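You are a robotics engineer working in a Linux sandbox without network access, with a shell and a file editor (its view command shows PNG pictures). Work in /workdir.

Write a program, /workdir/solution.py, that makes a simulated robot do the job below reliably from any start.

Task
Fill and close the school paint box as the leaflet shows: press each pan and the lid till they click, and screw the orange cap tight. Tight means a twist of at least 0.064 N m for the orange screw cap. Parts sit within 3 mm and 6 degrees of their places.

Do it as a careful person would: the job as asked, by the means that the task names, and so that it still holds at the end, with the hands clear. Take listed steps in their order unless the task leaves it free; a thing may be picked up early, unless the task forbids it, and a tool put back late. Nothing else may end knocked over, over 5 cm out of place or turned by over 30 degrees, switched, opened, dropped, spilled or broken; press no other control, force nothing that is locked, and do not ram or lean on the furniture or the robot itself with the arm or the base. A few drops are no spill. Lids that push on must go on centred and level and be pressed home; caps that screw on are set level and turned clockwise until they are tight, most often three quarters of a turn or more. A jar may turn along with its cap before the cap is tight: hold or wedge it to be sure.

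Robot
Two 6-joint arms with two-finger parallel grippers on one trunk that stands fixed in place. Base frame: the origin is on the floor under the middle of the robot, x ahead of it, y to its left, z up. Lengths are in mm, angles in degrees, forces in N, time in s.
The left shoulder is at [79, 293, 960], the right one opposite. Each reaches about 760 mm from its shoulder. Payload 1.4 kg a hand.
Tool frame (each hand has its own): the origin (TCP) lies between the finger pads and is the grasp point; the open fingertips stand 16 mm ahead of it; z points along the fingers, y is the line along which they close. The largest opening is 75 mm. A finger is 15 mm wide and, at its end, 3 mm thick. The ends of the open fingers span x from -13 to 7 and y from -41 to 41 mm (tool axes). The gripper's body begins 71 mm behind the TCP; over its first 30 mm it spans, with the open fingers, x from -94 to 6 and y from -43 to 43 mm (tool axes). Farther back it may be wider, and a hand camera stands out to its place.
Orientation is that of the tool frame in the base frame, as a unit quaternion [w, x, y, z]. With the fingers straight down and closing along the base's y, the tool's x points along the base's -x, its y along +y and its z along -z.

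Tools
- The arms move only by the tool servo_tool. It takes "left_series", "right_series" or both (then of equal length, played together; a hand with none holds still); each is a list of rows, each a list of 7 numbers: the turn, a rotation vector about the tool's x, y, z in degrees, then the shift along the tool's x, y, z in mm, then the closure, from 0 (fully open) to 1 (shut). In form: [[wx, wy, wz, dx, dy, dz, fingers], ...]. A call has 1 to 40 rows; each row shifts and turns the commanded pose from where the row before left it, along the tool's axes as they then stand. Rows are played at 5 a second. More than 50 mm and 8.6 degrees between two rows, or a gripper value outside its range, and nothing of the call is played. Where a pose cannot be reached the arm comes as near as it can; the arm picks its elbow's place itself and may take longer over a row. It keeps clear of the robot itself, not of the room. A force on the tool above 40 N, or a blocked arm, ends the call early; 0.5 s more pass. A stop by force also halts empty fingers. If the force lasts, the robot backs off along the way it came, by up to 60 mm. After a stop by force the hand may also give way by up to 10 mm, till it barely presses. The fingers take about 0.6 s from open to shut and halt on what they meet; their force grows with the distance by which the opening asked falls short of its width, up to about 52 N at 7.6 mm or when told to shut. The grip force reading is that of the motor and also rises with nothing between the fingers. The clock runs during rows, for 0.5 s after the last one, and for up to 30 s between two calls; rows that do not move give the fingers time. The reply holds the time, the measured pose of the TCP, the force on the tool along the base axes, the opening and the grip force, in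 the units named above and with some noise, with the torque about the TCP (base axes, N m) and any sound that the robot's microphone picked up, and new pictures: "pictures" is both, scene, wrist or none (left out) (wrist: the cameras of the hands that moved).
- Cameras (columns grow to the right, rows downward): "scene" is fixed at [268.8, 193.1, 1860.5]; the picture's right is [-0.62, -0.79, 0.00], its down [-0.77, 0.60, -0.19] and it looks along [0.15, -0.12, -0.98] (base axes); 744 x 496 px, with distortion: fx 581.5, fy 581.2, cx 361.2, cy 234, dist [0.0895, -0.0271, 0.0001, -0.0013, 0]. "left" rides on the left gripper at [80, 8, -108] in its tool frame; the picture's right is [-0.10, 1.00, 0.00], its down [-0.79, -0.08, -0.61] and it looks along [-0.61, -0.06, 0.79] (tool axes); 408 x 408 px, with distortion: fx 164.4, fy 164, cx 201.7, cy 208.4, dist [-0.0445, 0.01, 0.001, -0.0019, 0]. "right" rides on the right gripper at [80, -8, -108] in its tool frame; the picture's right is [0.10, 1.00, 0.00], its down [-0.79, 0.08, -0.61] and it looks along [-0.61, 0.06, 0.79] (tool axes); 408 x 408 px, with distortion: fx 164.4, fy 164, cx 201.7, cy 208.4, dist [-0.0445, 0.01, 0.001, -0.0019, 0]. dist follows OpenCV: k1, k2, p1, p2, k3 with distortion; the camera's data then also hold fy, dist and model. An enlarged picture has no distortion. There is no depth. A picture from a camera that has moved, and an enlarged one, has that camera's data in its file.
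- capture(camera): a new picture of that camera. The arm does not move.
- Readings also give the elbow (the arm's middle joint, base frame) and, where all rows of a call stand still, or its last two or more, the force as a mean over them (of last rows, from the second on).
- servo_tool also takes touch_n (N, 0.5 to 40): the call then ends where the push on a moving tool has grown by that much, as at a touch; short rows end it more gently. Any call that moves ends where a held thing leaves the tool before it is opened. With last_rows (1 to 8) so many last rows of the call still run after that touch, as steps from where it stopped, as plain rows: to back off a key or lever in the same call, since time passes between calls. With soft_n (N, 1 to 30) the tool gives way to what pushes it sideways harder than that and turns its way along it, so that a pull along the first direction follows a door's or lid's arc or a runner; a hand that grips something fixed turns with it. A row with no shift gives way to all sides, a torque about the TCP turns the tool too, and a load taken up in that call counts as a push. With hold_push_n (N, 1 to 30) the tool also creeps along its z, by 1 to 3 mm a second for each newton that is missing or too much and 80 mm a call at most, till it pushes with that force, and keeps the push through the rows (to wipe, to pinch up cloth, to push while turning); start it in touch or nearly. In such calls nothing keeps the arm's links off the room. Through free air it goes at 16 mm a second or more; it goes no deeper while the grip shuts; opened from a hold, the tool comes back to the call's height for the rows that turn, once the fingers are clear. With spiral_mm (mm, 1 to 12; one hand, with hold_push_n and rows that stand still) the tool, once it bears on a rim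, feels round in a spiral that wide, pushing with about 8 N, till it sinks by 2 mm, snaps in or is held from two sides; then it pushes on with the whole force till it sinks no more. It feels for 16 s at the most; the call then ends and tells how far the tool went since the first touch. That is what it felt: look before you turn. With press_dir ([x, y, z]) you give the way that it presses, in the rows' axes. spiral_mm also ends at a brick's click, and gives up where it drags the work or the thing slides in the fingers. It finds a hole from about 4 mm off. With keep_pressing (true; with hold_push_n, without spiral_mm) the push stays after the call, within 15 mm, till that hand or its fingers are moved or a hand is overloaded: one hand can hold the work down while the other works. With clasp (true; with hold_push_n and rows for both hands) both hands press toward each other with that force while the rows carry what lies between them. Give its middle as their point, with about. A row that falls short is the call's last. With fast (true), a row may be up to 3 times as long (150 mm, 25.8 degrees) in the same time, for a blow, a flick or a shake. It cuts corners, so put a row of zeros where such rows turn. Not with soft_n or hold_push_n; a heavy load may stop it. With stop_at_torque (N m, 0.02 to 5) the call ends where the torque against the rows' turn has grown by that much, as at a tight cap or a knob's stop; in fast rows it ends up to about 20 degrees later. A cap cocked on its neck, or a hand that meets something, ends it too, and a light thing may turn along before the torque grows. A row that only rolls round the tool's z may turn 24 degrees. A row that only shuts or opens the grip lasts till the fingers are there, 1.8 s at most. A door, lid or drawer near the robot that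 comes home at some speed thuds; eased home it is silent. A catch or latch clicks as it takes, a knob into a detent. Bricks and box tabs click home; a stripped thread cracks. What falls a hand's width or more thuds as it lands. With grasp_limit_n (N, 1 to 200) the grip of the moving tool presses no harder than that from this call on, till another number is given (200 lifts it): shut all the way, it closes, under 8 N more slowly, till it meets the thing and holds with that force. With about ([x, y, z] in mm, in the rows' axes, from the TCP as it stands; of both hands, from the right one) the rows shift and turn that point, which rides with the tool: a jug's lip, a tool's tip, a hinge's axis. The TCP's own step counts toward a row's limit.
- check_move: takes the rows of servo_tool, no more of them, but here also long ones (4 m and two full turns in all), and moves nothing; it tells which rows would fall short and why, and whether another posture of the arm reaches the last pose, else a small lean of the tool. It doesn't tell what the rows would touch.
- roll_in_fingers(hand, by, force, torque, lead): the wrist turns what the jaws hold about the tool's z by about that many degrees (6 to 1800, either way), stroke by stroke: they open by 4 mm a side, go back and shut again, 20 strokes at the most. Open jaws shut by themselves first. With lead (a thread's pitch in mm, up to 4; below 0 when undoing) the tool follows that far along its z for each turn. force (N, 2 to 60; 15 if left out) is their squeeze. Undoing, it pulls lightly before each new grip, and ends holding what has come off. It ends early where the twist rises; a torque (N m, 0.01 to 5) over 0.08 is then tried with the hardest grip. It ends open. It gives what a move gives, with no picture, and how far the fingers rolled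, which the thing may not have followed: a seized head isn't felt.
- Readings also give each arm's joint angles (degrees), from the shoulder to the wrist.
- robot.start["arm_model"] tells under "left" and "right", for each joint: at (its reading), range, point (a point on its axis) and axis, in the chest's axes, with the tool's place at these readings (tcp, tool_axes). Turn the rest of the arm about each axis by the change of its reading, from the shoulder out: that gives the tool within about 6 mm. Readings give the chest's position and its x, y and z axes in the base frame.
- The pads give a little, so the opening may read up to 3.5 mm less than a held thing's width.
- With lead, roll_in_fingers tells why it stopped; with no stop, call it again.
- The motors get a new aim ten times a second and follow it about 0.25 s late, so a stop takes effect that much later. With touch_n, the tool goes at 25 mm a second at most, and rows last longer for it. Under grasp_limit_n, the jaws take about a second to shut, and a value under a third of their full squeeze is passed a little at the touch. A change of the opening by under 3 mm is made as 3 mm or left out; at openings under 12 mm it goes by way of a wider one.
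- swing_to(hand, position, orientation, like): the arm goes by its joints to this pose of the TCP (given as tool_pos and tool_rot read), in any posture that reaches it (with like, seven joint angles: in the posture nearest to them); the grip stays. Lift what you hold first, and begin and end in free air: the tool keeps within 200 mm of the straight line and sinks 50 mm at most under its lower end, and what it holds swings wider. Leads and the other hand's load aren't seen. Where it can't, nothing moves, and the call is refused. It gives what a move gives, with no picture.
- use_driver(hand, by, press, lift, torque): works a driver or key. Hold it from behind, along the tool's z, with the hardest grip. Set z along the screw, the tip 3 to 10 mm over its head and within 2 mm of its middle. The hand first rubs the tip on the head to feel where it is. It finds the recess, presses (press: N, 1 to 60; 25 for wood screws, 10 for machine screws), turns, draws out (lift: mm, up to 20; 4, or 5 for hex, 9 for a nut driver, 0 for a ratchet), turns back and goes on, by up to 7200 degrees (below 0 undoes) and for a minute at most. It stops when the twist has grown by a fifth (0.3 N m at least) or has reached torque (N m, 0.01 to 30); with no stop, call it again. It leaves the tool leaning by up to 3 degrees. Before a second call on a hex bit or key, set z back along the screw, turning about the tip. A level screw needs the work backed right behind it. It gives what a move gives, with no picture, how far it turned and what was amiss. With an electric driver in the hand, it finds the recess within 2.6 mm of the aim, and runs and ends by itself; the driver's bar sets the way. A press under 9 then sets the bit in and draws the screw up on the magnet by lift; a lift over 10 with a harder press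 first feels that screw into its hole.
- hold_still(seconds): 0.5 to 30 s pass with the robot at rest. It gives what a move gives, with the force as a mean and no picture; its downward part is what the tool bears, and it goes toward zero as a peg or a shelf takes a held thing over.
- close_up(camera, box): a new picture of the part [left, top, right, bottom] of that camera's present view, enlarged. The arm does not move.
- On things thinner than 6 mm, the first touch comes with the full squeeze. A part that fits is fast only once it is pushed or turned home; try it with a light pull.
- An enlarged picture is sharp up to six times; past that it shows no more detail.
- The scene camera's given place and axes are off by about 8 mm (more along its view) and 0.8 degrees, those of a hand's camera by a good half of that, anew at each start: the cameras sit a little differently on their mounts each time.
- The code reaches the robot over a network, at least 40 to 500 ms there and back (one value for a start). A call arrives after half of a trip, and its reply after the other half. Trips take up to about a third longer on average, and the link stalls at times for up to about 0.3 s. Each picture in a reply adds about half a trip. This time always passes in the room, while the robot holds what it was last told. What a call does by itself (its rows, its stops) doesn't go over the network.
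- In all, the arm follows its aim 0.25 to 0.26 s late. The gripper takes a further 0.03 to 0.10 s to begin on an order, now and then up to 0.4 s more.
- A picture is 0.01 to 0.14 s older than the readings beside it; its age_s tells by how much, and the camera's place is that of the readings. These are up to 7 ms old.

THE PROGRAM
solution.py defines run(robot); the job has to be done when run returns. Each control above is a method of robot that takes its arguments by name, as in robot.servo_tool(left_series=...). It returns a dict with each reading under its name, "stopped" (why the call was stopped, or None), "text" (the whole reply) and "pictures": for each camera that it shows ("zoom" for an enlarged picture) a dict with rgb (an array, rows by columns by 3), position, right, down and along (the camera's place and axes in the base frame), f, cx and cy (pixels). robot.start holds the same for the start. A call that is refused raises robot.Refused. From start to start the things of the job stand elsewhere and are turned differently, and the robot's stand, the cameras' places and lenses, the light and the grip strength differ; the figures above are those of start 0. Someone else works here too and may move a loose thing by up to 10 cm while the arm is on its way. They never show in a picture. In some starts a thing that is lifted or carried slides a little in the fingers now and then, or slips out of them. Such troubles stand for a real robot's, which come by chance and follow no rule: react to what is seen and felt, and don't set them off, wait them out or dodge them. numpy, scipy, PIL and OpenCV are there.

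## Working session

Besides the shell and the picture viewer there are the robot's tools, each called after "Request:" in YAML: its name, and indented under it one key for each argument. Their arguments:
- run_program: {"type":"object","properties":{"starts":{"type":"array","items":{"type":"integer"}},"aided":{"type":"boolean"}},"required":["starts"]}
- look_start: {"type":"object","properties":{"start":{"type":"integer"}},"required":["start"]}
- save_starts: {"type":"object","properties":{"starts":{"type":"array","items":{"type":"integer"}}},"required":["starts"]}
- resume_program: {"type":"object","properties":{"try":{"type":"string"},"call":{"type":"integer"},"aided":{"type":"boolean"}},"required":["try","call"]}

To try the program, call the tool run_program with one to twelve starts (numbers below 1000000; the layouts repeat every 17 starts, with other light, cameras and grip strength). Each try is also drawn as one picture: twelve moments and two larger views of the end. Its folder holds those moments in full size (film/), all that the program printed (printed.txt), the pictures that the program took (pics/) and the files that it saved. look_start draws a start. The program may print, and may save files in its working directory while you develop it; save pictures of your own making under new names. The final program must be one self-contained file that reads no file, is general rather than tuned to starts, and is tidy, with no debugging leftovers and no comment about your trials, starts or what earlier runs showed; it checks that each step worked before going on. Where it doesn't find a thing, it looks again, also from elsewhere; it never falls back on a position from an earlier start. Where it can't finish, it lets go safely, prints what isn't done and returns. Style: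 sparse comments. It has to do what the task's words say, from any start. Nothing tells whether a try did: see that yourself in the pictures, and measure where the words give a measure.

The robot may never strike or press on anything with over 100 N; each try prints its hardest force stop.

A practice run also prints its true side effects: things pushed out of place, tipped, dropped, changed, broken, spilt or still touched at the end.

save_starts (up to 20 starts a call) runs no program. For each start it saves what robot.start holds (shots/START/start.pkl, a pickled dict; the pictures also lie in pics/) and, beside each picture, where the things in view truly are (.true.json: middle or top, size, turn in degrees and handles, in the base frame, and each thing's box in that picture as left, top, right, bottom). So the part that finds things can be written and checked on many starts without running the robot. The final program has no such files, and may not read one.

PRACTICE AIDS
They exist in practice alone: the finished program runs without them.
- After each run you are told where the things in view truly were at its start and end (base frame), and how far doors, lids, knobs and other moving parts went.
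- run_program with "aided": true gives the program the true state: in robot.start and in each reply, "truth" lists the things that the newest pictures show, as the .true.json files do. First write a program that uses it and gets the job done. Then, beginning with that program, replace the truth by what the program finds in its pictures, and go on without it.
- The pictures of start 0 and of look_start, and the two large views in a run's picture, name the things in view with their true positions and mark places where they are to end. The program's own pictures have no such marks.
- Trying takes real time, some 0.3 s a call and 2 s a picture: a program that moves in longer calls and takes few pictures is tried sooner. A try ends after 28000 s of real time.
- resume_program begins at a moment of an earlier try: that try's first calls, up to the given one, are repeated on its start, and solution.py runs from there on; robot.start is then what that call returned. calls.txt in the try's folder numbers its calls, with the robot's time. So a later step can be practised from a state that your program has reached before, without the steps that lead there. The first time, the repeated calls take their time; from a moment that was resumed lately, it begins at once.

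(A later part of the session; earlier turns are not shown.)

```bash
cd /workdir; for r in runs/031*; do echo -n "${r: -4}: "; awk '/=====/{if(n)printf "%s ", c; n=1; c=0} /\] plan /{c++} END{print c}' $r/trace.txt; done; sed -n 528,600p runs/031_start116/trace.txt | grep -v 'slid\|track views' | cut -c1-150 | head -50
```

```text
t116: 2 3 1 2 1 1 2 2 2 2 1 1 5 1 1 1 2 1
rt69: 2 1 2 2 2 1 2 1 2 1 2 2 1 3 1 1 2 1
rt70: 2 2 2 2 1 1 2 2 2 1 2 2 3 3
rt71: 2 2 2 1 1 1 2 1 1 1 1 1 1 1 1 2 4 1
rt72: 2 2 1 1 1 1 1 1 2 1 1 1 2 1 1 1 2 1
rt73: 2 2 1 1 1 1 2 1 1 2 1 2 2 1 1 1 1 1
rt74: 2 2 2 2 2 3 2 2 1 2 2 1 1 1 1 1 2 1
rt76: 2 2 2 1 3 1 2 2 1 1 1 1 1 1 1 1 1 1
rt78: 2 2 2 1 2 2 1 2 1 1 2 1 5 1 1 1 1 1
rt84: 2 2 2 1 1 1 2 2 1 1 1 1 1 1 1 1 1 1
rt89: 2 2 3 1 1 1 1 1 2 1 1 1 2 1 1 1 2 3
rt96: 3 2 2 2 2 2 2 2 1 2 1 1 1 1 1 1 2 1
[1521|340]    hold bring 0.65 107 2 [ 0.2 -0.  -0.3  0.  -0.2 -0.1] open 33.0
[1521|341]    box r True 0.91 351 [-0.8  0.9 -0.2  0.   0.1  0.1]
[1521|341] **  inserted water well False [-72.6 -67.9  -3.4  -0.1   2.    0.6]
[1521|341]  bring put_down [ -34.  -156.    36.6] tilt 37 up [0. 0. 1.]
[1525|342]    hold bring 0.66 107 3 [-0.1  0.   0.1 -0.   0.   0. ] open 33.0
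[1532|342]   let_go 50.0 [-2.5 -1.4  4.2] [-8. 17. -3.] at [ -39.4 -155.2   25.9] yaw 0 w 33.0
[1538|342] plan right at [ -33.7 -155.3   12.7] w 34.0 tilt 38 cost 6.8 g [-7. -0. 14.] askew 0 margin 59
[1540|343]    track find<take 0.74 129 [ 1.6  1.2  0.5 -0.6  2.1  0.1] open 46.9
[1543|344]    track find<take 0.7 129 [-1.  -0.5  0.2  0.   0.8 -0.1] open 46.9
[1545|345]    track find<take 0.64 129 [-0.5  0.2  0.3  0.2 -0.4  0.4] open 46.9
[1549|346]    hold take 0.7 105 1 [ 0.1 -0.2 -0.5 -0.1  0.2 -0.3] open 33.0
[1549|346]  taken 33.0 paint []
[1549|346]  bring insert [ 39.  -88.   45.5] tilt 37 up [0. 0. 1.]
[1553|347]    hold bring 0.59 105 2 [ 0.2 -0.  -0.2  0.   0.  -0.1] open 33.0
[1553|348]    box r True 0.91 337 [-0.6  0.9 -0.2  0.   0.1  0.1]
[1557|349]    hold offset 0.7 106 3 [ 0.2  0.  -0.2  0.  -0.  -0. ] open 33.0
[1557|350]    box r True 0.91 187 [ 0.  -0.6  0.1 -0.   0.  -0. ]
[1557|350]   offset line_up [-0.6 -0.9  3.1 -0.  -0.   0.1] F [-1.8 -1.6  0.9]
[1561|351]    hold offset 0.69 106 4 [ 0.   0.  -0.   0.  -0.1 -0. ] open 33.0
[1561|352]    box r True 0.9 187 [-0.   0.2  0.2  0.   0.  -0. ]
[1561|352]   offset line_up [ 0.6 -0.7  1.1  0.  -0.   0.1] F [-0.6 -0.1 -0.4]
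[1565|353]    hold offset 0.68 106 4 [ 0.1 -0.  -0.1 -0.   0.   0.1] open 33.0
[1565|354]    box r True 0.9 186 [ 0.6 -0.6 -0.  -0.   0.  -0. ]
[1565|354]   offset line_up [ 0.8 -0.6  1.3  0.  -0.1  0.2] F [0.1 0.4 0.1]
[1569|355]    hold offset 0.72 106 4 [-0.   0.   0.1  0.   0.   0. ] open 33.0
[1569|356]    box r True 0.9 189 [ 0.2 -0.3 -0.3  0.   0.  -0.1]
[1569|356]   offset line_up [ 0.3 -1.3 -1.5  0.1 -0.2 -0.2] F [ 0.3 -0.3  0.3]
[1576|357]    hold offset 0.63 92 4 [-0.  -0.  -0.   0.  -0.3  0. ] open 33.0
[1576|358]    box r True 0.9 202 [-0.   0.2 -0.3  0.   0.   0. ]
[1576|358]   offset feel_in [ 0.  -0.6 -1.8  0.1  0.5 -0.1] F [-2.2 -1.   0.6]
[1576|358]   let_go 44.0 [-2.2 -1.   0.6] [-5.  8.  2.] at [ 32.6 -87.4  31.2] yaw 0 w 33.0
[1583|359]    box r True 0.89 213 [-0.6  0.8  1.   0.1 -0.   0.1]
[1583|360]    seat well 1 0.94 27 [ 0.1  0.4  0.7 -0.2 -0.1 -0. ]
[1583|360]  inserted water well True [0. 0. 0. 0. 0. 0.]
[1583|360] ===== cap cpu 65 [194, 190]
[1583|360] plan right at [-144.4  110.4    5.5] w 31.7 tilt 30 cost 2.5 g [-0.   5.8 15. ] askew 0 margin 33
[1587|361]    track find<take 0.89 64 [-1.   0.8  0.8 -0.3  0.3  0. ] open 43.9
[1590|362]    track find<take 0.85 64 [-0.3 -0.3  0.9 -0.2  0.1 -0.2] open 43.9
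[1593|363]    track find<take 0.84 64 [-0.6 -0.9  0.4  0.1  0.  -0. ] open 43.9
[1598|364]    hold take 0.89 44 1 [ 0.2  0.  -0.5 -0.2 -0.1  0.1] open 30.4
[1598|364]  taken 30.4 paint []
[1598|364]  bring insert [ 39. -88.  59.] tilt 30 up [0. 0. 1.]
[1601|365]    hold bring 0.71 44 2 [ 0.  -0.   0.  -0.   0.1  0. ] open 30.4
[1601|366]    box r True 0.88 363 [-1.2 -0.6 -0.3  0.   0.1  0. ]
[1609|367]    hold offset 0.8 44 3 [-0.   0.   0.  -0.1  0.   0. ] open 30.4
[1609|368]    box r True 0.9 206 [ 1.3 -0.7  0.2  0.   0.  -0.1]
[1609|368]   offset line_up [ 1.  -0.1  2.3  0.1 -0.4  0. ] F [ 1.9  1.4 -0.3]
[1613|369]    hold offset 0.8 44 4 [-0.  -0.   0.  -0.1  0.   0. ] open 30.4
[1613|370]    box r True 0.9 200 [ 0.1 -0.1  0.2  0.1  0.  -0. ]
[1613|370]   offset line_up [ 0.6 -0.   3.   0.1 -0.3 -0.1] F [ 1.8  0.4 -0.5]
```

```bash
cd /workdir; cat src/00_head.py src/10_geom.py src/20_view.py src/25_hand.py src/35_terrain.py
```

```text
"""Fill and close the school paint box.

All work is done in the box's frame: the origin lies under the middle of the box on the
board, x points away from the robot, y to its left. Poses are 4 x 4 matrices, in mm.
"""
import collections
import contextlib
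import functools
import itertools
import re

import cv2
import numpy as np
from scipy import ndimage
from scipy.optimize import linear_sum_assignment
from scipy.spatial.transform import Rotation

X, Y, Z = np.eye(3)
DEG = np.pi / 180
HANDS = ("left", "right")
SIDE = {"left": 1, "right": -1}


class Failure(Exception):
    """The job cannot be carried on."""


class Setback(Exception):
    """A step went wrong, but can be tried again."""


# ---------------------------------------------------------------- geometry

def unit(v):
    v = np.asarray(v, float)
    return v / np.maximum(np.linalg.norm(v, axis=-1, keepdims=True), 1e-12)


def pose(rot=None, pos=(0, 0, 0)):
    rot, pos = np.eye(3) if rot is None else np.asarray(rot), np.asarray(pos, float)
    out = np.zeros(np.broadcast_shapes(rot.shape[:-2], pos.shape[:-1]) + (4, 4))
    out[..., :3, :3], out[..., :3, 3], out[..., 3, 3] = rot, pos, 1
    return out


def rot(axis, angle):
    """Rotation matrices about one axis, by angles in radians."""
    k = np.cross(np.eye(3), unit(axis))
    a = np.asarray(angle, float)[..., None, None]
    return np.eye(3) + np.sin(a) * k + (1 - np.cos(a)) * (k @ k)


def exp(vec):
    return cv2.Rodrigues(np.asarray(vec, float))[0]


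def log(mat):
    return Rotation.from_matrix(mat[..., :3, :3]).as_rotvec()


def inv(t):
    r = np.swapaxes(t[..., :3, :3], -1, -2)
    return pose(r, -(r @ t[..., :3, 3:])[..., 0])


def apply(t, pts):
    return np.asarray(pts, float) @ np.swapaxes(t[..., :3, :3], -1, -2) + t[..., None, :3, 3]


def moved(t, step):
    """The pose shifted by step[:3] and turned about its own origin by step[3:], in outer axes."""
    step = np.r_[step, np.zeros(6 - len(step))]
    return pose(exp(step[3:]) @ t[:3, :3], t[:3, 3] + step[:3])


def raised(t, height):
    return moved(t, height * Z)


def gap(a, b):
    """The step that moves pose a to pose b."""
    turn = b[..., :3, :3] @ np.swapaxes(a[..., :3, :3], -1, -2)
    return np.concatenate([b[..., :3, 3] - a[..., :3, 3], log(turn)], -1)


def norm(v):
    return np.linalg.norm(v, axis=-1)


def sigmas(mm, degrees):
    return np.r_[np.broadcast_to(mm, 3), np.broadcast_to(degrees, 3) * DEG]


def batches(items, size):
    return [items[first:first + size] for first in range(0, len(items), size)]


def corners(lo, hi):
    return np.array(list(itertools.product(*zip(lo, hi))), float)


# ---------------------------------------------------------------- arm kinematics

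DOWN = np.diag([-1.0, 1.0, -1.0])
UPPER_ARM, FOREARM, ELBOW_BEND, WRIST = 264.0, np.hypot(245, 60), np.arctan2(60, 245), 74.0
FULL_STRETCH = UPPER_ARM + FOREARM + 1
TOOL_OFFSET = np.array([44.0, 0, 166.3])


def arm_root(hand):
    return np.array([60.0, 300.0 * SIDE[hand], 960.0])


def facing(yaw, tilt):
    """Fingers down, then leaned forward by tilt and turned by yaw (degrees)."""
    return rot(Z, np.multiply(yaw, DEG)) @ rot(Y, np.multiply(tilt, -DEG)) @ DOWN


def chain(hand, q, give=0.0):
    """Tool pose in the base frame, with each joint's axis and a point on it.

    Near full stretch the wrist falls short of what the joints say, the more so the greater give is.
    """
    q = np.moveaxis(np.asarray(q, float), -1, 0)
    spin = rot(Z, q[0])
    out, across = spin[..., 0], spin[..., 1]

    def link(length, from_up):
        return length * (np.sin(from_up)[..., None] * out + np.cos(from_up)[..., None] * Z)

    shoulder = arm_root(hand) + 20 * out
    elbow = shoulder + link(UPPER_ARM, q[1])
    span = elbow + link(FOREARM, q[1] + q[2] - ELBOW_BEND) - shoulder
    wrist = shoulder + span - unit(span) * give ** 2 / 4 / (FULL_STRETCH - norm(span))[..., None]
    centre = wrist + link(WRIST, q[1] + q[2] + q[3])
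    pitched = spin @ rot(Y, q[1] + q[2] + q[3] - np.pi)
    turn = pitched @ rot(X, q[4]) @ DOWN @ rot(Z, q[5])
    axes = np.stack([Z + 0 * out, across, across, across, pitched[..., 0], turn[..., 2]], -2)
    points = np.stack([shoulder - 20 * out, shoulder, elbow, wrist, centre, centre], -2)
    return pose(turn, centre + turn @ TOOL_OFFSET), axes, points


def jacobian(hand, q):
    tool, axes, points = chain(hand, q)
    lever = np.cross(axes, tool[..., None, :3, 3] - points)
    return np.swapaxes(np.concatenate([lever, axes], -1), -1, -2)


def joints(hand, tool, give=0.0):
    """Joint angles for tool poses in the base frame, and how far the arm is stretched."""
    turn = tool[..., :3, :3]
    w = tool[..., :3, 3] - turn @ TOOL_OFFSET - arm_root(hand)
    spin = np.arctan2(w[..., 1], w[..., 0])
    local = rot(Z, -spin) @ turn
    pitch = np.arctan2(local[..., 0, 2], -local[..., 2, 2])
    sway = np.arcsin(np.clip(local[..., 1, 2], -1, 1))
    ahead = np.cos(pitch)[..., None] * local[..., 0, :] + np.sin(pitch)[..., None] * local[..., 2, :]
    roll = np.arctan2(ahead[..., 1], -ahead[..., 0])
    r = np.hypot(w[..., 0], w[..., 1]) - 20 - WRIST * np.sin(pitch)
    h = w[..., 2] + WRIST * np.cos(pitch)
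    spare = FULL_STRETCH - np.hypot(r, h)
    stretch = FULL_STRETCH - (spare + np.sign(spare) * np.sqrt(np.maximum(spare ** 2 - give ** 2, 0))) / 2
    bend = np.arccos(np.clip((stretch ** 2 - UPPER_ARM ** 2 - FOREARM ** 2) / (2 * UPPER_ARM * FOREARM), -1, 1))
    lift = np.arctan2(r, h) - np.arctan2(FOREARM * np.sin(bend), UPPER_ARM + FOREARM * np.cos(bend))
    elbow = bend + ELBOW_BEND
    return np.stack([spin, lift, elbow, np.pi - lift - elbow - pitch, sway, roll], -1), stretch


# ---------------------------------------------------------------- pictures and edge fitting

class View:
    """An undistorted picture, the pose of its camera in a frame, and what is known to block the sight."""

    def __init__(self, pic, cam):
        self.rgb = cv2.GaussianBlur(pic["rgb"].astype(np.float32), (0, 0), 0.8)
        self.f, self.centre = pic["f"], np.array([pic["cx"], pic["cy"]]) - 0.5
        self.cam, self.frame = cam, np.eye(4)
        self.clear = np.zeros(self.rgb.shape[:2], np.float32)
        self.clear[2:-2, 2:-2] = 1
        self.grain = max(0.4, 1.1 * float(np.median(abs(self.rgb[2::3, ::3] - self.rgb[:-2:3, ::3]))))

    def layers(self):
        vivid = np.clip(2 * (self.rgb[..., :2].max(-1) - self.rgb[..., 2]), 0, np.ptp(self.rgb, axis=-1))
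        return np.dstack([self.rgb, vivid])

    @property
    def eye(self):
        return self.cam[:3, 3]

    def pixels(self, pts):
        local = (np.asarray(pts, float) - self.eye) @ self.cam[:3, :3]
        depth = np.maximum(local[..., 2], 1.0)
        return local[..., :2] / depth[..., None] * self.f + self.centre, depth

    def rays(self, uv):
        flat = (np.asarray(uv, float) - self.centre) / self.f
        return unit(np.concatenate([flat, np.ones_like(flat[..., :1])], -1) @ self.cam[:3, :3].T)

    def on_plane(self, uv, height):
        rays = self.rays(uv)
        return self.eye + rays * (height - self.eye[2]) / rays[..., 2:]

    @staticmethod
    def sample(image, uv):
        grid = np.clip(uv, -9, 9999).astype(np.float32).reshape(len(uv), -1, 2)
        return cv2.remap(image, grid, None, cv2.INTER_LINEAR).reshape(uv.shape[:-1] + image.shape[2:])

    def block(self, pts, margin):
        """Marks the convex hull of the points as hiding what lies behind it."""
        uv, depth = self.pixels(pts)
        hull = cv2.convexHull(np.clip(uv, -5000, 5000).round().astype(np.int32))
        cv2.fillConvexPoly(self.clear, hull, 0)
        cv2.polylines(self.clear, [hull], True, 0, int(min(2 * margin * self.f / depth.mean(), 60)) + 1)

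    def block_fingers(self, tool, opening, margin=1.0):
        for finger in apply(tool, finger_sections(opening)):
            for a, b in zip(finger, finger[1:]):
                self.block(np.r_[a, b], margin)
        self.block(apply(tool, corners((-100, -50, -120), (8, 50, -55))), margin)


class Edges:
    """Points on a model's edges, each with the edge's direction and the side that faces outward.

    sign tells what the inner side looks like: 1 brighter, -1 darker, 2 bluer, 3 more vivid, 0 just different.
    blur is how far (mm) the step may lie from the point.
    """

    TINTS = np.array([[0, 0, 0, 0], [1, 1, 1, 0], [-4.5, 0.9, 3.3, 0], [0, 0, 0, 3], [-1, -1, -1, 0]]) / 3
    FIELDS = ("points", "along", "out", "sign", "blur")

    def __init__(self, points, along, out, sign=0, blur=0.12):
        self.points = np.asarray(points, float).reshape(-1, 3)
        self.along, self.out = (np.broadcast_to(v, self.points.shape) for v in (along, out))
        self.sign, self.blur = (np.broadcast_to(v, len(self.points)) for v in (sign, blur))

    def __len__(self):
        return len(self.points)

    def __getitem__(self, keep):
        return Edges(*(getattr(self, k)[keep] for k in self.FIELDS))

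    def placed(self, t):
        return Edges(apply(t, self.points), self.along @ t[:3, :3].T, self.out @ t[:3, :3].T, self.sign, self.blur)

    @staticmethod
    def join(parts):
        return Edges(*(np.concatenate([getattr(p, k) for p in parts]) for k in Edges.FIELDS))

    @staticmethod
    def line(a, b, out, sign=0, step=3.0):
        a, b = np.asarray(a, float), np.asarray(b, float)
        n = max(1, round(float(norm(b - a)) / step))
        return Edges(a + np.outer((np.arange(n) + 0.5) / n, b - a), unit(b - a), out, sign)

    @staticmethod
    def rectangle(centre, size, sign=0, step=3.0, trim=1.0):
        sides = [(s * d * size[i] / 2, e * (size[1 - i] / 2 - trim), s * d)
                 for i, (d, e) in enumerate(((X, Y), (Y, X))) for s in (-1, 1)]
        return Edges.join([Edges.line(centre + mid - half, centre + mid + half, out, sign, step)
                           for mid, half, out in sides])


def find_steps(view, edges, reach):
    """Looks across each edge for the best step in the picture, within reach (mm).

    Returns the edges in sight, their normals in the picture, the steps' pixels and their strength.
    """
    uv, depth = view.pixels(edges.points)
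    keep = (view.sample(view.clear, uv) > 0.99) & (depth > 20) if len(edges) else np.zeros(0, bool)
    edges, uv, depth = edges[keep], uv[keep], depth[keep]
    if not len(edges):
        return edges, uv, uv, depth
    run = view.pixels(edges.points + 0.1 * edges.along)[0] - uv
    normal = unit(run) @ [[0, 1], [-1, 0]]
    normal *= np.sign(((view.pixels(edges.points + 0.1 * edges.out)[0] - uv) * normal).sum(1))[:, None]
    pitch = np.maximum(reach * view.f / depth, 2.5) / 12
    spots = uv[:, None] + (pitch[:, None] * np.arange(-12, 13))[..., None] * normal[:, None]
    half = np.maximum(pitch, 1.0)[:, None, None] * normal[:, None]
    slope = sum(view.sample(view.layers, spots + k * run[:, None] - half) -
                view.sample(view.layers, spots + k * run[:, None] + half) for k in (-7, 0, 7)) / 3
    sign = edges.sign.astype(int)[:, None]
    strength = np.where(sign == 0, norm(slope[..., :3]) / 1.5, (slope * Edges.TINTS[sign]).sum(-1))
    strength *= np.minimum(view.sample(view.clear, spots - 2 * half), view.sample(view.clear, spots + 2 * half)) > 0.99
    peak = (strength[:, 1:-1] >= strength[:, :-2]) & (strength[:, 1:-1] > strength[:, 2:])
    best = np.argmax(peak * strength[:, 1:-1] * np.exp(-np.linspace(-1, 1, 23) ** 2), 1) + 1
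    rows = np.arange(len(best))
    a, b, c = (strength[rows, best + k] for k in (-1, 0, 1))
    offset = best - 12 + np.clip(0.5 * (c - a) / np.maximum(2 * b - a - c, 1e-6), -0.5, 0.5)
    return edges, normal, uv + (offset * pitch)[:, None] * normal, np.maximum(b, 0) * peak[rows, best - 1]


class Fit:
    """A model's pose found from its edges in some views, held near a prior pose.

    model(view, pose) gives the edges in sight, in the model's own frame. Each view may be off
    sideways by about slack. info is the pictures' information matrix, support the number of edge
    points that were found where the pose puts them, and share their part of all points in sight.
    """

    def __init__(self, model, views, start, spread, reaches, prior=None, slack=1e-3, shifts=None):
        self.pose, self.shifts = start, np.zeros((len(views), 2)) if shifts is None else shifts
        prior = start if prior is None else prior
        hold = np.eye(6 + self.shifts.size) / slack ** 2
        hold[:6, :6] = np.diag(spread ** -2.0) if np.ndim(spread) == 1 else np.linalg.inv(spread)
        for reach in reaches:
            found = [find_steps(v, model(v, self.pose).placed(self.seen_by(v, k)), reach) for k, v in enumerate(views)]
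            local = [apply(inv(self.seen_by(v, k)), found[k][0].points) for k, v in enumerate(views)]
            trust = np.concatenate([f[3] ** 2 / (f[3] ** 2 + (3.5 * v.grain) ** 2) for f, v in zip(found, views)])
            for tolerance in (0.6 * reach, 0.3 * reach):
                parts = [self.linearise(v, k, local[k], found[k]) for k, v in enumerate(views)]
                miss, slopes, noise = (np.concatenate(x) for x in zip(*parts))
                weight = trust / (1 + (miss / np.maximum(tolerance, noise)) ** 2) ** 2 / noise ** 2 / 8
                info = slopes.T * weight @ slopes
                pull = slopes.T @ (weight * miss) + hold @ np.r_[gap(self.pose, prior), -self.shifts.ravel()]
                step = np.linalg.solve(info + hold, pull)
                self.pose, self.shifts = moved(self.pose, step[:6]), self.shifts + step[6:].reshape(-1, 2)
        self.info, self.spread = info[:6, :6], np.linalg.inv(info + hold)[:6, :6]
        self.support = float((trust / (1 + ((miss - slopes @ step) / (2 * noise)) ** 4)).sum())
        self.count = len(trust)
        self.share, self.merit = self.support / max(self.count, 1), self.support - 0.4 * self.count

    def seen_by(self, view, k):
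        return pose(self.pose[:3, :3], self.pose[:3, 3] + view.cam[:3, :2] @ self.shifts[k])

    def linearise(self, view, k, local, found):
        edges, normal, target, _ = found
        place = self.seen_by(view, k)
        points = apply(place, local)
        uv, depth = view.pixels(points)
        push = np.c_[normal, -((uv - view.centre) * normal).sum(1) / view.f] @ view.cam[:3, :3].T
        slopes = np.c_[push, np.cross(points - place[:3, 3], push), np.zeros((len(uv), self.shifts.size))]
        slopes[:, 6 + 2 * k:8 + 2 * k] = normal
        scale = depth / view.f
        return ((target - uv) * normal).sum(1) * scale, slopes, np.hypot(edges.blur, 0.5 * scale)


# ---------------------------------------------------------------- the gripper's shape

OPEN, TIP = 75.0, 16.0
# Cross-sections of a finger in tool axes: z, least x, greatest x, thickness.
FINGER = np.array([[16, -4.3, 5, 3.3], [9, -11.1, 5.5, 4.3], [2, -17.1, 6, 5.1], [-8, -23.8, 6.7, 6.3],
                   [-22, -32.2, 7.5, 9], [-35, -60, 8, 14], [-57, -96, 8, 21]])


def finger_sections(opening):
    """Corner points of both fingers: side, section, corner, xyz."""
    return np.array([[corners((x0, side * opening / 2, z), (x1, side * (opening / 2 + thick), z))[::2]
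                      for z, x0, x1, thick in FINGER] for side in (-1, 1)])


def finger_outline(opening):
    """The open fingers' outline as their own camera sees it."""
    lines = []
    for side, finger in zip((-1, 1), finger_sections(opening)):
        back, front = finger[:5, 0], finger[:4, 3]
        lines += [Edges.line(a, b, Z - X, -1, 2.5) for a, b in zip(back, back[1:])]
        lines += [Edges.line(a, b, side * Y, -1, 1.5) for a, b in zip(front, front[1:])]
        lines += [Edges.line(finger[0, 2], finger[0, 0], Z, -1, 1.8), Edges.line(finger[0, 2], finger[0, 3], Z, -1, 1)]
    return Edges.join(lines)


def hand_points(opening):
    """Points all over the side of the hand that comes near things: fingers, body, camera and wrist."""
    sections = finger_sections(opening)
    levels = np.r_[16:2:-3.5, 2:-22:-6, -22:-58:-11.6]
    shares = np.interp(-levels, -FINGER[:, 0], np.arange(len(FINGER)))
    low, part = np.minimum(shares.astype(int), len(FINGER) - 2), shares[:, None, None]
    rings = sections[:, low] * (1 - part + low[:, None, None]) + sections[:, low + 1] * (part - low[:, None, None])
    flanks = (rings[:, :, :2] + rings[:, :, 2:]) / 2
    body = list(itertools.product((-96, -70, -44, -18, 8), (-46, -28, -9, 9, 28, 46), (-66,)))
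    body += list(itertools.product((-96, -44, 8), (-46, 46), (-105, -165)))
    camera = list(itertools.product((30, 55, 78, 101), (-20, -7, 7, 20), (-99,)))
    camera += list(itertools.product((101,), (-20, 0, 20), (-124,)))
    return np.r_[rings.reshape(-1, 3), flanks.reshape(-1, 3), body, camera]


# ---------------------------------------------------------------- what stands on the table

TABLE = -12.0
BOARD = np.array([[-155.0, -415.0], [125.0, 415.0]])


class Terrain:
    """The height of the table and of all that is on it, on a millimetre grid."""

    LOW, SIZE = np.array([-480, -720]), np.array([800, 1440])

    def __init__(self, height=None):
        self.height = np.full(self.SIZE, TABLE, np.float32) if height is None else height

    def copy(self):
        return Terrain(self.height.copy())

    def add(self, points):
        cells = (np.asarray(points)[:, :2] - self.LOW).round().astype(np.int32)
        low, high = np.clip(cells.min(0), 0, self.SIZE), np.clip(cells.max(0) + 1, 0, self.SIZE)
        patch = self.height[low[0]:high[0], low[1]:high[1]]
        if patch.size:
            cover = cv2.fillConvexPoly(np.zeros(patch.shape, np.uint8), cv2.convexHull((cells - low)[:, ::-1].copy()), 1)
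            np.maximum(patch, np.max(np.asarray(points)[:, 2]), out=patch, where=cover > 0)

    def widened(self, margin, steps=0, drop=0.0):
        """Everything grown sideways by margin, then by further steps of 2 mm that each lie lower by drop."""
        height = cv2.dilate(self.height, np.ones((2 * margin + 1,) * 2, np.uint8))
        for _ in range(steps):
            height = np.maximum(height, cv2.dilate(height, np.ones((5, 5), np.uint8)) - drop)
        return Terrain(height)

    def at(self, points):
        cells = np.clip((points[..., :2] - self.LOW + 0.5).astype(np.int32), 0, self.SIZE - 1)
        return self.height[cells[..., 0], cells[..., 1]]

    def clearance(self, points):
        return (points[..., 2] - self.at(points)).min(-1)


def furniture(box):
    """The fixed things around the empty box, whose pose in the base frame is given."""
    terrain = Terrain()
    terrain.add(corners((*BOARD[0], 0), (*BOARD[1], 0)))
    for height in range(0, 300, 10):  # the leaflet leans back on its stand
        terrain.add(corners((150 + height / 2, -320, 0), (320, 320, height + 10)))
    terrain.add(apply(inv(box), corners((-200, -520, 0), (150, 520, 895))))  # the robot's trunk
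    for hand in HANDS:
        terrain.add(apply(inv(box), arm_root(hand) + corners((-55, -55, 0), (55, 55, 80))))
    terrain.add(corners((*-BOX_HALF, 0), (*BOX_HALF, 6)))
    for side, (near, far) in itertools.product((-1, 1), (((72, -120), BOX_HALF), ((-75, 117), BOX_HALF))):
        terrain.add(corners((*near, 0), (*far, 12)) * (side, side, 1))
    for centre, size, kind in box_tops():
        if kind > 0:
            terrain.add(centre + corners((*-size / 2, 0), (*size / 2, 0)))
    return terrain
```

```bash
cd /workdir; sed -n 1,149p src/40_shapes.py; cat src/45_search.py src/46_spot.py
```

```text
# ---------------------------------------------------------------- the parts' shapes

class Solid:
    """A convex piece with rounded edges. Each edge point lies between two faces, with normals a and b."""

    sign, creased, vivid = 0, True, False

    def outline(self, eye):
        """The fields of Edges, and which of them are in sight, for eyes of shape (..., 3)."""
        sight = unit(eye[..., None, :] - self.base)
        a, b = (sight * self.a).sum(-1), (sight * self.b).sum(-1)
        ridge = unit(self.a + self.b)
        rim = a * b < 0
        out = unit(np.cross(self.along, sight))
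        out *= np.sign((out * ridge).sum(-1, keepdims=True) + 1e-9)
        radius = np.broadcast_to(self.radius, len(self.base))
        points = self.base + radius[:, None] * np.where(rim[..., None], out, ridge)
        blur = np.where(rim, 0.12, 0.12 + 0.25 * radius)
        crease = (np.minimum(a, b) > 0.3) & self.creased
        sign = np.where(rim & self.vivid, 3, self.sign)
        return points, np.broadcast_to(self.along, points.shape), out, sign, blur, rim | crease

    def hull(self):
        return self.base + self.a * np.max(self.radius) + self.b * np.max(self.radius)

    def crossing(self, eye, way, axes):
        first, last = ((self.centre + side * (self.half - 0.3) - eye)[..., axes] / way[..., axes] for side in (-1, 1))
        return np.minimum(first, last).max(-1), np.maximum(first, last).min(-1)


class Block(Solid):
    def __init__(self, size, radius, height=0.0, step=2.5, vivid=False):
        self.half, self.radius, self.centre, self.vivid = np.divide(size, 2), radius, height * Z, vivid
        rows = []
        for i, sa, sb in itertools.product(range(3), (-1, 1), (-1, 1)):
            along, a, b = np.roll(np.eye(3), -i, 0) * [[1], [sa], [sb]]
            n = round(2 * (self.half[i] - radius) / step)
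            rows += [(self.centre + (a + b + along * (2 * k + 1 - n) / n) * (self.half - radius), along, a, b)
                     for k in range(n)]
        self.base, self.along, self.a, self.b = np.swapaxes(rows, 0, 1)

    def faces(self):
        """For each way to pinch it: the closing axis, the width, and the half size of the face that the pads meet."""
        return [(axis, 2 * self.half[axis], self.half - 0.5 * np.max(self.radius)) for axis in range(3)]

    def hull(self):
        return self.centre + corners(-self.half, self.half)

    def hides(self, eye, points):
        enter, leave = self.crossing(eye, points - eye + 1e-9, [0, 1, 2])
        return (enter < leave) & (enter < 1)


class Drum(Solid):
    def __init__(self, width, length, radius, height=0.0, step=2.5, vivid=False):
        self.half, self.radius, self.centre, self.vivid = np.array([width, width, length]) / 2, radius, height * Z, vivid
        n = round(np.pi * width / step)
        self.a = np.tile(rot(Z, np.arange(n) * 2 * np.pi / n) @ X, (2, 1))
        self.b = np.repeat([Z, -Z], n, 0)
        self.base, self.along = self.centre + (self.a + self.b) * (self.half - radius), np.cross(Z, self.a)
        n = round(length / step)
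        self.levels = np.tile((2 * np.arange(n) + 1 - n) / n * (length / 2 - radius), 2)

    def faces(self):
        return [(0, 2 * self.half[0], np.array([9, 2, self.half[2] - 0.5]))]

    def outline(self, eye):
        toward = unit(eye * (1, 1, 0))[..., None, :]
        lean = np.minimum(self.half[0] / norm(eye[..., :2]), 1)[..., None, None]
        sides = np.repeat([-1, 1], len(self.levels) // 2)[:, None]
        out = lean * toward + np.sqrt(1 - lean ** 2) * sides * np.cross(Z, toward)
        points = self.centre + out * self.half[0] + self.levels[:, None] * Z
        steep = np.broadcast_to((norm(unit(eye)[..., :2]) > 0.3)[..., None], points.shape[:-1])
        flanks = points, np.broadcast_to(Z, points.shape), out, np.full(steep.shape, 3 * self.vivid), np.full(steep.shape, 0.25), steep
        return [np.concatenate(pair, eye.ndim - 1) for pair in zip(super().outline(eye), flanks)]

    def hides(self, eye, points):
        way = points - eye + 1e-9
        enter, leave = self.crossing(eye, way, [2])
        square = (way[..., :2] ** 2).sum(-1)
        nearest = -(eye * way)[..., :2].sum(-1) / square
        depth = ((self.half[0] - 0.3) ** 2 - ((eye + nearest[..., None] * way)[..., :2] ** 2).sum(-1)) / square
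        chord = np.sqrt(np.maximum(depth, 0))
        enter, leave = np.maximum(enter, nearest - chord), np.minimum(leave, nearest + chord)
        return (enter < leave) & (enter < 1)


class Lathe:
    """A slender piece turned about z, given as rows of height and radius. It is painted between its first two marks."""

    def __init__(self, profile, marks, step=2.5):
        self.heights, self.radii = np.transpose(profile)
        self.levels = np.tile(np.arange(self.heights[0] + 1, self.heights[-1], step), 2)
        self.marks, self.centre = np.repeat(marks, 3), 0 * Z

    def faces(self):
        return [(0, 2 * self.radii.max(), np.array([9, 1.5, 14]))]

    def hull(self):
        half = np.array([self.radii.max(), self.radii.max(), self.heights[-1]])
        return corners(-half, half)

    def outline(self, eye):
        toward = unit(eye * (1, 1, 0))[..., None, :]
        flank = np.repeat([-1, 1], len(self.levels) // 2)[:, None] * np.cross(Z, toward)
        ring = unit(toward + np.resize([-0.6, 0, 0.6], len(self.marks))[:, None] * np.cross(Z, toward))
        out, levels = np.concatenate([flank, ring], -2), np.r_[self.levels, self.marks]
        points = out * np.interp(levels, self.heights, self.radii)[:, None] + levels[:, None] * Z
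        along = np.concatenate([0 * flank + Z, np.cross(Z, ring)], -2)
        out = np.concatenate([flank, 0 * ring + np.outer(np.sign(self.marks), Z)], -2)
        seen = norm(unit(eye[..., None, :] - points)[..., :2]) > 0.3
        sign = np.broadcast_to(3 * (levels <= self.marks[3]), seen.shape)
        return points, along, out, sign, np.full(seen.shape, 0.2), seen

    def hides(self, eye, points):
        way = points - eye + 1e-9
        nearest = -(eye * way)[..., :2].sum(-1) / (way[..., :2] ** 2).sum(-1)
        spot = eye + nearest[..., None] * way
        return (nearest < 1) & (norm(spot[..., :2]) < np.interp(spot[..., 2], self.heights, self.radii, 0, 0))


class Shell(Block):
    """A block of clear, bluish plastic: only its rim shows, and it hides nothing."""

    sign, creased = 2, False

    def hides(self, eye, points):
        return np.zeros(points.shape[:-1], bool)


class Mouth:
    """The rim of a round opening in a face that looks up (side 1) or down (-1)."""

    def __init__(self, width, height, side, step=2.5):
        n = round(np.pi * width / step)
        self.out, self.side = rot(Z, np.arange(n) * 2 * np.pi / n) @ X, side
        self.points = height * Z + self.out * width / 2

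    def outline(self, eye):
        seen = unit(eye[..., None, :] - self.points)[..., 2] * self.side > 0.25
        points, along, out = (np.broadcast_to(v, seen.shape + (3,)) for v in (self.points, np.cross(Z, self.out), self.out))
        return points, along, out, np.full(seen.shape, -1), np.full(seen.shape, 0.15), seen

    @staticmethod
    def hides(eye, points):
        return np.zeros(points.shape[:-1], bool)



# ---------------------------------------------------------------- finding a part's pose

def turned_up(ups, step):
    """Orientations that bring each of these directions of a part to the top, at every yaw."""
    axis = np.cross(ups, Z) + 1e-6 * X
    upright = Rotation.from_rotvec(unit(axis) * np.arccos(np.clip(ups[:, 2:], -1, 1))).as_matrix()
    return (rot(Z, np.arange(0, 360, step) * DEG)[:, None] @ upright).reshape(-1, 3, 3)


def sphere(n):
    k = np.arange(n) + 0.5
    z = 1 - 2 * k / n
    return np.c_[np.sqrt(1 - z * z) * np.cos(2.39996 * k), np.sqrt(1 - z * z) * np.sin(2.39996 * k), z]


def angle_between(a, b, turns):
    """The least angle from orientations a to b, for a part that these turns leave unchanged."""
    trace = np.einsum("...ij,kij->...k", a, b @ turns)
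    return np.arccos(np.clip((trace.max(-1) - 1) / 2, -1, 1))


def distinct(orientations, turns, apart, most=None):
    kept, left = [], np.arange(len(orientations))
    while len(left) and len(kept) != most:
        kept.append(left[0])
        left = left[angle_between(orientations[left], orientations[left[0]], turns) > apart]
    return np.array(kept)


class Patch:
    """How clearly edges of each direction show in a view around a point, as seen straight along the ray to it."""

    CELL, SIZE, WAYS = 0.75, 124, 8

    def __init__(self, view, point):
        self.eye, self.point = view.eye, point
        self.ahead, self.distance = unit(point - view.eye), norm(point - view.eye)
        first = unit(np.cross(view.cam[:3, 1], self.ahead))
        self.axes = np.array([first, np.cross(self.ahead, first)])
        half = self.CELL * self.SIZE / 2
        uv = view.pixels(point + grid((-half, -half), (half, half), 0, self.CELL)[..., :2] @ self.axes)[0]
        blur = max(0.35 * self.CELL * view.f / self.distance, 0.1)
        rgb = view.sample(cv2.GaussianBlur(view.rgb, (0, 0), blur), uv)
        self.seen = cv2.erode((view.sample(view.clear, uv) > 0.99).astype(np.float32), np.ones((3, 3)))
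        slopes = np.gradient(rgb, axis=(0, 1))
        whole = np.sqrt((slopes[0] ** 2 + slopes[1] ** 2).sum(-1)) + 1e-6
        floor = 3 * np.median(whole[self.seen > 0]) if self.seen.any() else 1
        self.maps = []
        for angle in np.arange(self.WAYS) * np.pi / self.WAYS:
            across = norm(np.cos(angle) * slopes[0] + np.sin(angle) * slopes[1])
            clear = (across ** 2 / (across ** 2 + floor ** 2) * (across / whole) ** 8).astype(np.float32)
            clear = cv2.GaussianBlur(cv2.dilate(clear, np.ones((3, 3))), (0, 0), 1)
            self.maps.append((clear - 0.3) * self.seen)
        self.maps = np.array(self.maps).ravel()

    def scan(self, sketch, orientations, reach):
        """For each orientation the best score within reach, and the sideways shift that gives it."""
        return [np.concatenate(each) for each in zip(*(self.match(sketch, some, reach) for some in batches(orientations, 300)))]

    def match(self, sketch, orientations, reach):
        points, along, _, _, _, seen = sketch.outline((self.eye - self.point) @ orientations)
        frames = np.swapaxes(orientations, 1, 2) @ np.c_[self.axes.T, self.ahead]
        order = np.argsort(~seen, 1, kind="stable")[:, :seen.sum(1).max()]
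        points, along = (np.take_along_axis(v, order[..., None], 1) @ frames for v in (points, along))
        seen = np.take_along_axis(seen, order, 1) * norm(along[..., :2])
        cells = points[..., :2] / (1 + points[..., 2:] / self.distance) / self.CELL + self.SIZE / 2
        ways = np.round(np.arctan2(along[..., 0], -along[..., 1]) / np.pi * self.WAYS).astype(int) % self.WAYS
        steps = np.arange(-(reach // 1.5), reach // 1.5 + 1).astype(int) * 2
        shifts = np.array([s for s in itertools.product(steps, steps) if norm(s) * self.CELL <= reach])
        index = (ways * self.SIZE ** 2 + cells.round() @ (self.SIZE, 1)).astype(np.int32)
        weights = seen.astype(np.float32)
        scores = np.array([(self.maps.take(index + s, mode="clip") * weights).sum(1) for s in shifts @ (self.SIZE, 1)])
        return scores.max(0), shifts[scores.argmax(0)] * self.CELL @ self.axes


@functools.cache
def orientations_of(sketch):
    """All ways in which a part can lie, and a factor that favours the flat ones."""
    flat = turned_up(np.r_[np.eye(3), -np.eye(3)], 7.5)
    every = np.r_[flat, turned_up(sphere(230), 360 / 27)]
    kept = distinct(every, sketch.turns, 5 * DEG)
    return every[kept], 1 + 0.08 * (kept < len(flat))


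SKETCHES = {shape: Shape(shape.name, 2 * shape.half, pieces, turns) for shape, pieces, turns in (
    (PAN, [Block((21.5, 31.5, 14.2), 1, 0, 4.5)], ANY_WAY_UP),
    (WELL, [Block((34, 34, 18), 3.9, -3.65, 5), Drum(24, 7.3, 0.3, 9, 5), Mouth(21.3, 12.65, 1, 5)], spins(4)),
    (DABBER, [Block((36, 26, 18), 2.8, 0, 4.5)], ANY_WAY_UP),
    (ERASER, [Block((40, 18, 15), 2, 0, 4.5)], ANY_WAY_UP),
    (CAP, [Drum(31.7, 12, 1.4, 0, 4)], spins(24) + [turn @ rot(X, np.pi) for turn in spins(24)]))}


def search(shape, views, patches, reach=9.0):
    """The best fit of a shape that lies any way up near the patches' point."""
    sketch = SKETCHES[shape]
    ways, favour = orientations_of(sketch)
    scores, shifts = map(np.array, zip(*(patch.scan(sketch, ways, reach) for patch in patches)))
    order, fits = np.argsort(-scores.sum(0) * favour), []
    axes = np.array([patch.axes for patch in patches])
    for k in order[distinct(ways[order], sketch.turns, 20 * DEG, 5)]:
        seen = np.einsum("vij,vj->vi", axes, shifts[:, k])
        shift = np.linalg.lstsq(np.r_[axes.reshape(-1, 3), 0.15 * np.eye(3)], np.r_[seen.ravel(), 0, 0, 0])[0]
        rest = np.array([(s - a.T @ a @ shift) @ v.cam[:3, :2] for s, a, v in zip(shifts[:, k], axes, views)])
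        for flip in (np.eye(3), rot(X, np.pi))[:1 + (shape is PAN)]:
            fits.append(Fit(shape.edges, views, pose(ways[k] @ flip, patches[0].point + shift), sigmas(5, 10),
                            (2.5, 1.5, 1, 0.7), slack=1.5, shifts=rest))
    return max(fits, key=lambda fit: fit.merit)


def unhidden(shape, terrain, held=False):
    """A model that gives those edges of a shape that the terrain does not hide. A held one is posed in tool axes."""
    def model(view, place):
        edges, closing = shape.edges(view, place), place[1, :3]
        edges.points = edges.points - held * shape.squash * np.outer(edges.points @ closing, closing)
        points, eye = apply(view.frame @ place, edges.points), apply(view.frame, [view.eye])
        path = points[:, None] + unit(eye - points)[:, None] * np.arange(2, 75, 3)[:, None]
        return edges[terrain.clearance(path) > 0]
    return model


def seat_fit(shape, terrain, views, place):
    """How well a part shows right at a place, going only by those of its edges whose look is known."""
    def model(view, _):
        edges = unhidden(shape, terrain)(view, place)
        return edges[edges.sign != 0]
    return Fit(model, views, place, sigmas((0.7, 0.7, 1.2), 1.2), (3, 2, 1.5, 1, 0.7))


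def track(shape, view, place, spread, axis, model, reach=12):
    """Finds a part near where it was, when it may have shifted, and turned a little about an axis."""
    reaches = (4, 3, 2, 1, 0.7) if shape in SKETCHES else (9, 6, 4, 3, 2, 1)
    fits = [Fit(model, [view], place, spread, reaches)]
    if fits[0].share < 0.85:
        if shape in SKETCHES:
            ways = rot(axis, np.arange(-24, 25, 6) * DEG) @ place[:3, :3]
            scores, shifts = Patch(view, place[:3, 3]).scan(SKETCHES[shape], ways, reach)
            starts = [pose(ways[k], place[:3, 3] + shifts[k]) for k in np.argsort(-scores)[:2]]
        else:
            starts = [moved(place, (0, 0, 0, *axis * angle * DEG)) for angle in (-18, -12, -6, 6, 12, 18)]
            starts += [moved(place, way * reach * 0.7) for way in spins(6) @ view.cam[:3, 0]]
        fits += [Fit(model, [view], start, 2 * spread, reaches, place) for start in starts]
    return max(fits, key=lambda fit: fit.merit)


def enclosed_spots(view, middle, reach, cell=1.25):
    """Points near the middle that edges surround as they would a small part, each with a score up to 1."""
    points = grid(middle[:2] - reach, middle[:2] + reach, 5, cell)
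    rgb, seen = top_view(view, points)
    if not seen.any():
        return []
    seen = ndimage.binary_erosion(seen, iterations=4)
    slopes = np.gradient(cv2.GaussianBlur(np.log(rgb + 12), (0, 0), 0.8), axis=(0, 1))
    whole = np.sqrt((slopes[0] ** 2 + slopes[1] ** 2).sum(-1)) + 1e-9
    floor, sides = max(4 * np.quantile(whole[seen], 0.4), 0.025) if seen.any() else 1, []
    for angle in np.arange(16) * np.pi / 8:
        way = np.array([np.cos(angle), np.sin(angle)])
        across = norm(way[0] * slopes[0] + way[1] * slopes[1])
        clear = (across ** 2 / (across ** 2 + floor ** 2) * (across / whole) ** 2 * seen).astype(np.float32)
        ray = np.zeros((41, 41), np.uint8)
        ray[tuple((20 + np.outer(np.arange(5, 24) / cell, way)).round().astype(int).T)] = 1
        sides.append(cv2.dilate(clear, ray, borderValue=0))
    score = cv2.GaussianBlur(np.sort(sides, 0)[:6].mean(0), (0, 0), 4 / cell)
    peaks = (score == ndimage.maximum_filter(score, 25)) & (score > 0.12)
    return list(zip(score[peaks], points[peaks]))


def streak(view, middle, reach, channel, height):
    """The longest slender patch of strong red (channel 0), or of blue (2) beside the box: its length and its pose."""
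    points = grid(middle[:2] - reach, middle[:2] + reach, height, 1.0)
    rgb, seen = top_view(view, points)
    if not seen.any():
        return 0, None
    rgb = rgb / np.median(rgb[seen] / rgb[seen].mean(-1, keepdims=True), 0)
    rival = rgb[..., 1:].max(-1) if channel == 0 else rgb[..., 0]
    ground = view.on_plane(view.pixels(points)[0], 5)
    beside = (abs(ground[..., :2]) > BOX_HALF + 6).any(-1) | (channel == 0)
    strong = seen & (rgb[..., channel] > 1.5 * rival + 4) & beside & ((points[..., 0] < 140) | (abs(points[..., 1]) > 280))
    labels, count = ndimage.label(ndimage.binary_opening(strong, iterations=2))
    best = 0, None
    for k in range(1, count + 1):
        spots = points[labels == k]
        spread, axes = np.linalg.eigh(np.cov(spots[:, :2].T))
        width, length = np.sqrt(12 * spread)
        if length > max(2.4 * width, 45, best[0]) and width < 28:
            best = length, pose(rot(Z, np.arctan2(axes[1, 1], axes[0, 1])), spots.mean(0))
    return best


def cake_line(view, place):
    """How deep the dark line is that a cake on this pan's top would draw inside the rim, as a share of the brightness."""
    depths = []
    for out, along in ((X, Y), (-X, Y), (Y, X), (-Y, X)):
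        points = 6 * Z + np.linspace(-0.7, 0.7, 40)[:, None] * along * PAN.half + out * PAN.half
        rgb, seen = top_view(view, apply(place, points + np.arange(-4.5, 0.1, 0.15)[:, None, None] * out))
        if seen.all():
            level = rgb.mean((1, 2))
            brim = np.minimum(np.maximum.accumulate(level), np.maximum.accumulate(level[::-1])[::-1])
            depths.append((brim - level).max() / level.max())
    return max(depths, default=0.0)


# For the two long parts: the colour channel and height of their streak, and their likely poses in its frame.
STREAKS = {BRUSH: (0, 14.0, [pose(rot(Y, way * np.pi / 2), (21 * way, 0, -2)) for way in (1, -1)]),
           LID: (2, 45.0, [pose(rot(Z, np.pi / 2) @ rot(X, lean * DEG), (0, 0, -28)) for lean in (0, -3, 3)])}


def fit_long(shape, views, point):
    channel, height, poses = STREAKS[shape]
    places = [streak(view, point, 110, channel, height)[1] for view in views]
    fits = [Fit(shape.edges, views, place @ way, sigmas(8, 4), (10, 8, 6, 4, 3, 2, 1.2), slack=1.5)
            for place in places if place is not None for way in poses]
    return max(fits, key=lambda fit: fit.merit, default=None)


HUES = {DABBER: (1.0, 0.82, 0.2), ERASER: (0.22, 0.62, 0.4), CAP: (1.0, 0.45, 0.18)}
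PAINTS = {"white": (0.89, 0.88, 0.89), "yellow": (0.9, 0.73, 0.2), "orange": (0.86, 0.43, 0.2),
          "red": (0.72, 0.21, 0.21), "pink": (0.91, 0.53, 0.68), "purple": (0.43, 0.26, 0.59),
          "blue": (0.19, 0.32, 0.67), "teal": (0.14, 0.53, 0.57), "green": (0.24, 0.54, 0.26),
          "brown": (0.41, 0.28, 0.21), "grey": (0.52, 0.53, 0.57), "black": (0.22, 0.22, 0.24)}


def paint_distance(a, b):
    """How unlike two colours are. Brightness counts for little, as a shadow may lie on one of them."""
    a, b = np.maximum(a, 0.01), np.maximum(b, 0.01)
    return np.hypot(norm(a / a.sum() - b / b.sum()), 0.2 * np.log(a.sum() / b.sum()))


def shows_hue(view, point, hue):
    rgb, seen = top_view(view, grid(point[:2] - 15, point[:2] + 15, point[2], 1.0))
    rgb = rgb[seen] / surroundings(view, point)
    chroma = rgb / (rgb.sum(-1, keepdims=True) + 1e-3) - 1 / 3
    return np.sum((norm(chroma) > 0.08) & (unit(chroma) @ unit(hue - np.mean(hue)) > 0.95)) > 60


def paint_seen(view, place):
    """The colour of a pan's cake, with its white rim as 1, or None if the view does not show it."""
    colour = face_colour(view, place, PAN)
    rim, seen = top_view(view, apply(place, Edges.rectangle(6 * Z, (21, 31), 0, 1.0).points)[None])
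    if colour is None or seen.mean() < 0.5:
        return None
    grey = surroundings(view, place[:3, 3])
    return colour / grey * grey.mean() / np.quantile(rim[seen].mean(-1), 0.87)


def identify(views, point):
    """The small part that lies at the point, as its shape and fit, or None."""
    patches, fits = [Patch(view, point) for view in views], {}
    for reach, shape in itertools.product((9, 18), SKETCHES):
        if shape not in HUES or any(shows_hue(view, point, HUES[shape]) for view in views):
            fit = search(shape, views, patches, reach)
            fits[shape] = max(fit, fits.get(shape, fit), key=lambda f: f.merit)
        found = max(fits, key=lambda s: fits[s].merit)
        if fits[found].share > (0.65 if shape is CAP else 0.85):
            break
    fit = fits[found]
    if fit.share < 0.6:
        return None
    if found in (PAN, CAP) and is_flipped(found, views, fit):
        fit = Fit(found.edges, views, fit.pose @ pose(rot(X, np.pi)), sigmas(5, 10), (2.5, 1.5, 1, 0.7),
                  slack=1.5, shifts=fit.shifts)
    return found, fit


def face_colour(view, place, shape):
    """The colour in the middle of a part's top, or None if the view does not show it."""
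    top = apply(place, grid(-0.5 * shape.half, 0.5 * shape.half, shape.half[2], 1.0))
    rgb, seen = top_view(view, top)
    if seen.mean() > 0.5 and unit(view.eye - place[:3, 3]) @ place[:3, 2] > 0.3:
        return np.median(rgb[seen], 0)
    return None


def is_flipped(shape, views, fit):
    """Whether top and bottom are mistaken for each other: a pan's top has its cake, and a cap is dark inside."""
    votes = []
    for (k, view), side in itertools.product(enumerate(views), (1, -1)):
        place = fit.seen_by(view, k) @ pose(rot(X, (side < 0) * np.pi))
        colour = face_colour(view, place, shape)
        if colour is None:
            continue
        around = surroundings(view, place[:3, 3])
        if shape is CAP:
            votes.append(side if colour[0] > 0.45 * around[0] else -side)
        elif np.ptp(colour / around) > 0.25 * (colour / around).max():
            votes.append(3 * side)
        else:
            votes.append(side * np.clip(cake_line(view, place) / 0.02 - 1, -1, 3))
    return sum(votes) < 0 if votes else shape is CAP and fit.pose[2, 2] < 0


def surroundings(view, point):
    """The colour of the grey ground around a part."""
    ring = rot(Z, np.arange(60) * 6 * DEG) @ X * np.array([24, 28, 32])[:, None, None]
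    rgb, seen = top_view(view, ring + point)
    return np.median(rgb[seen], 0) + 1 if seen.any() else np.full(3, 128.0)
```

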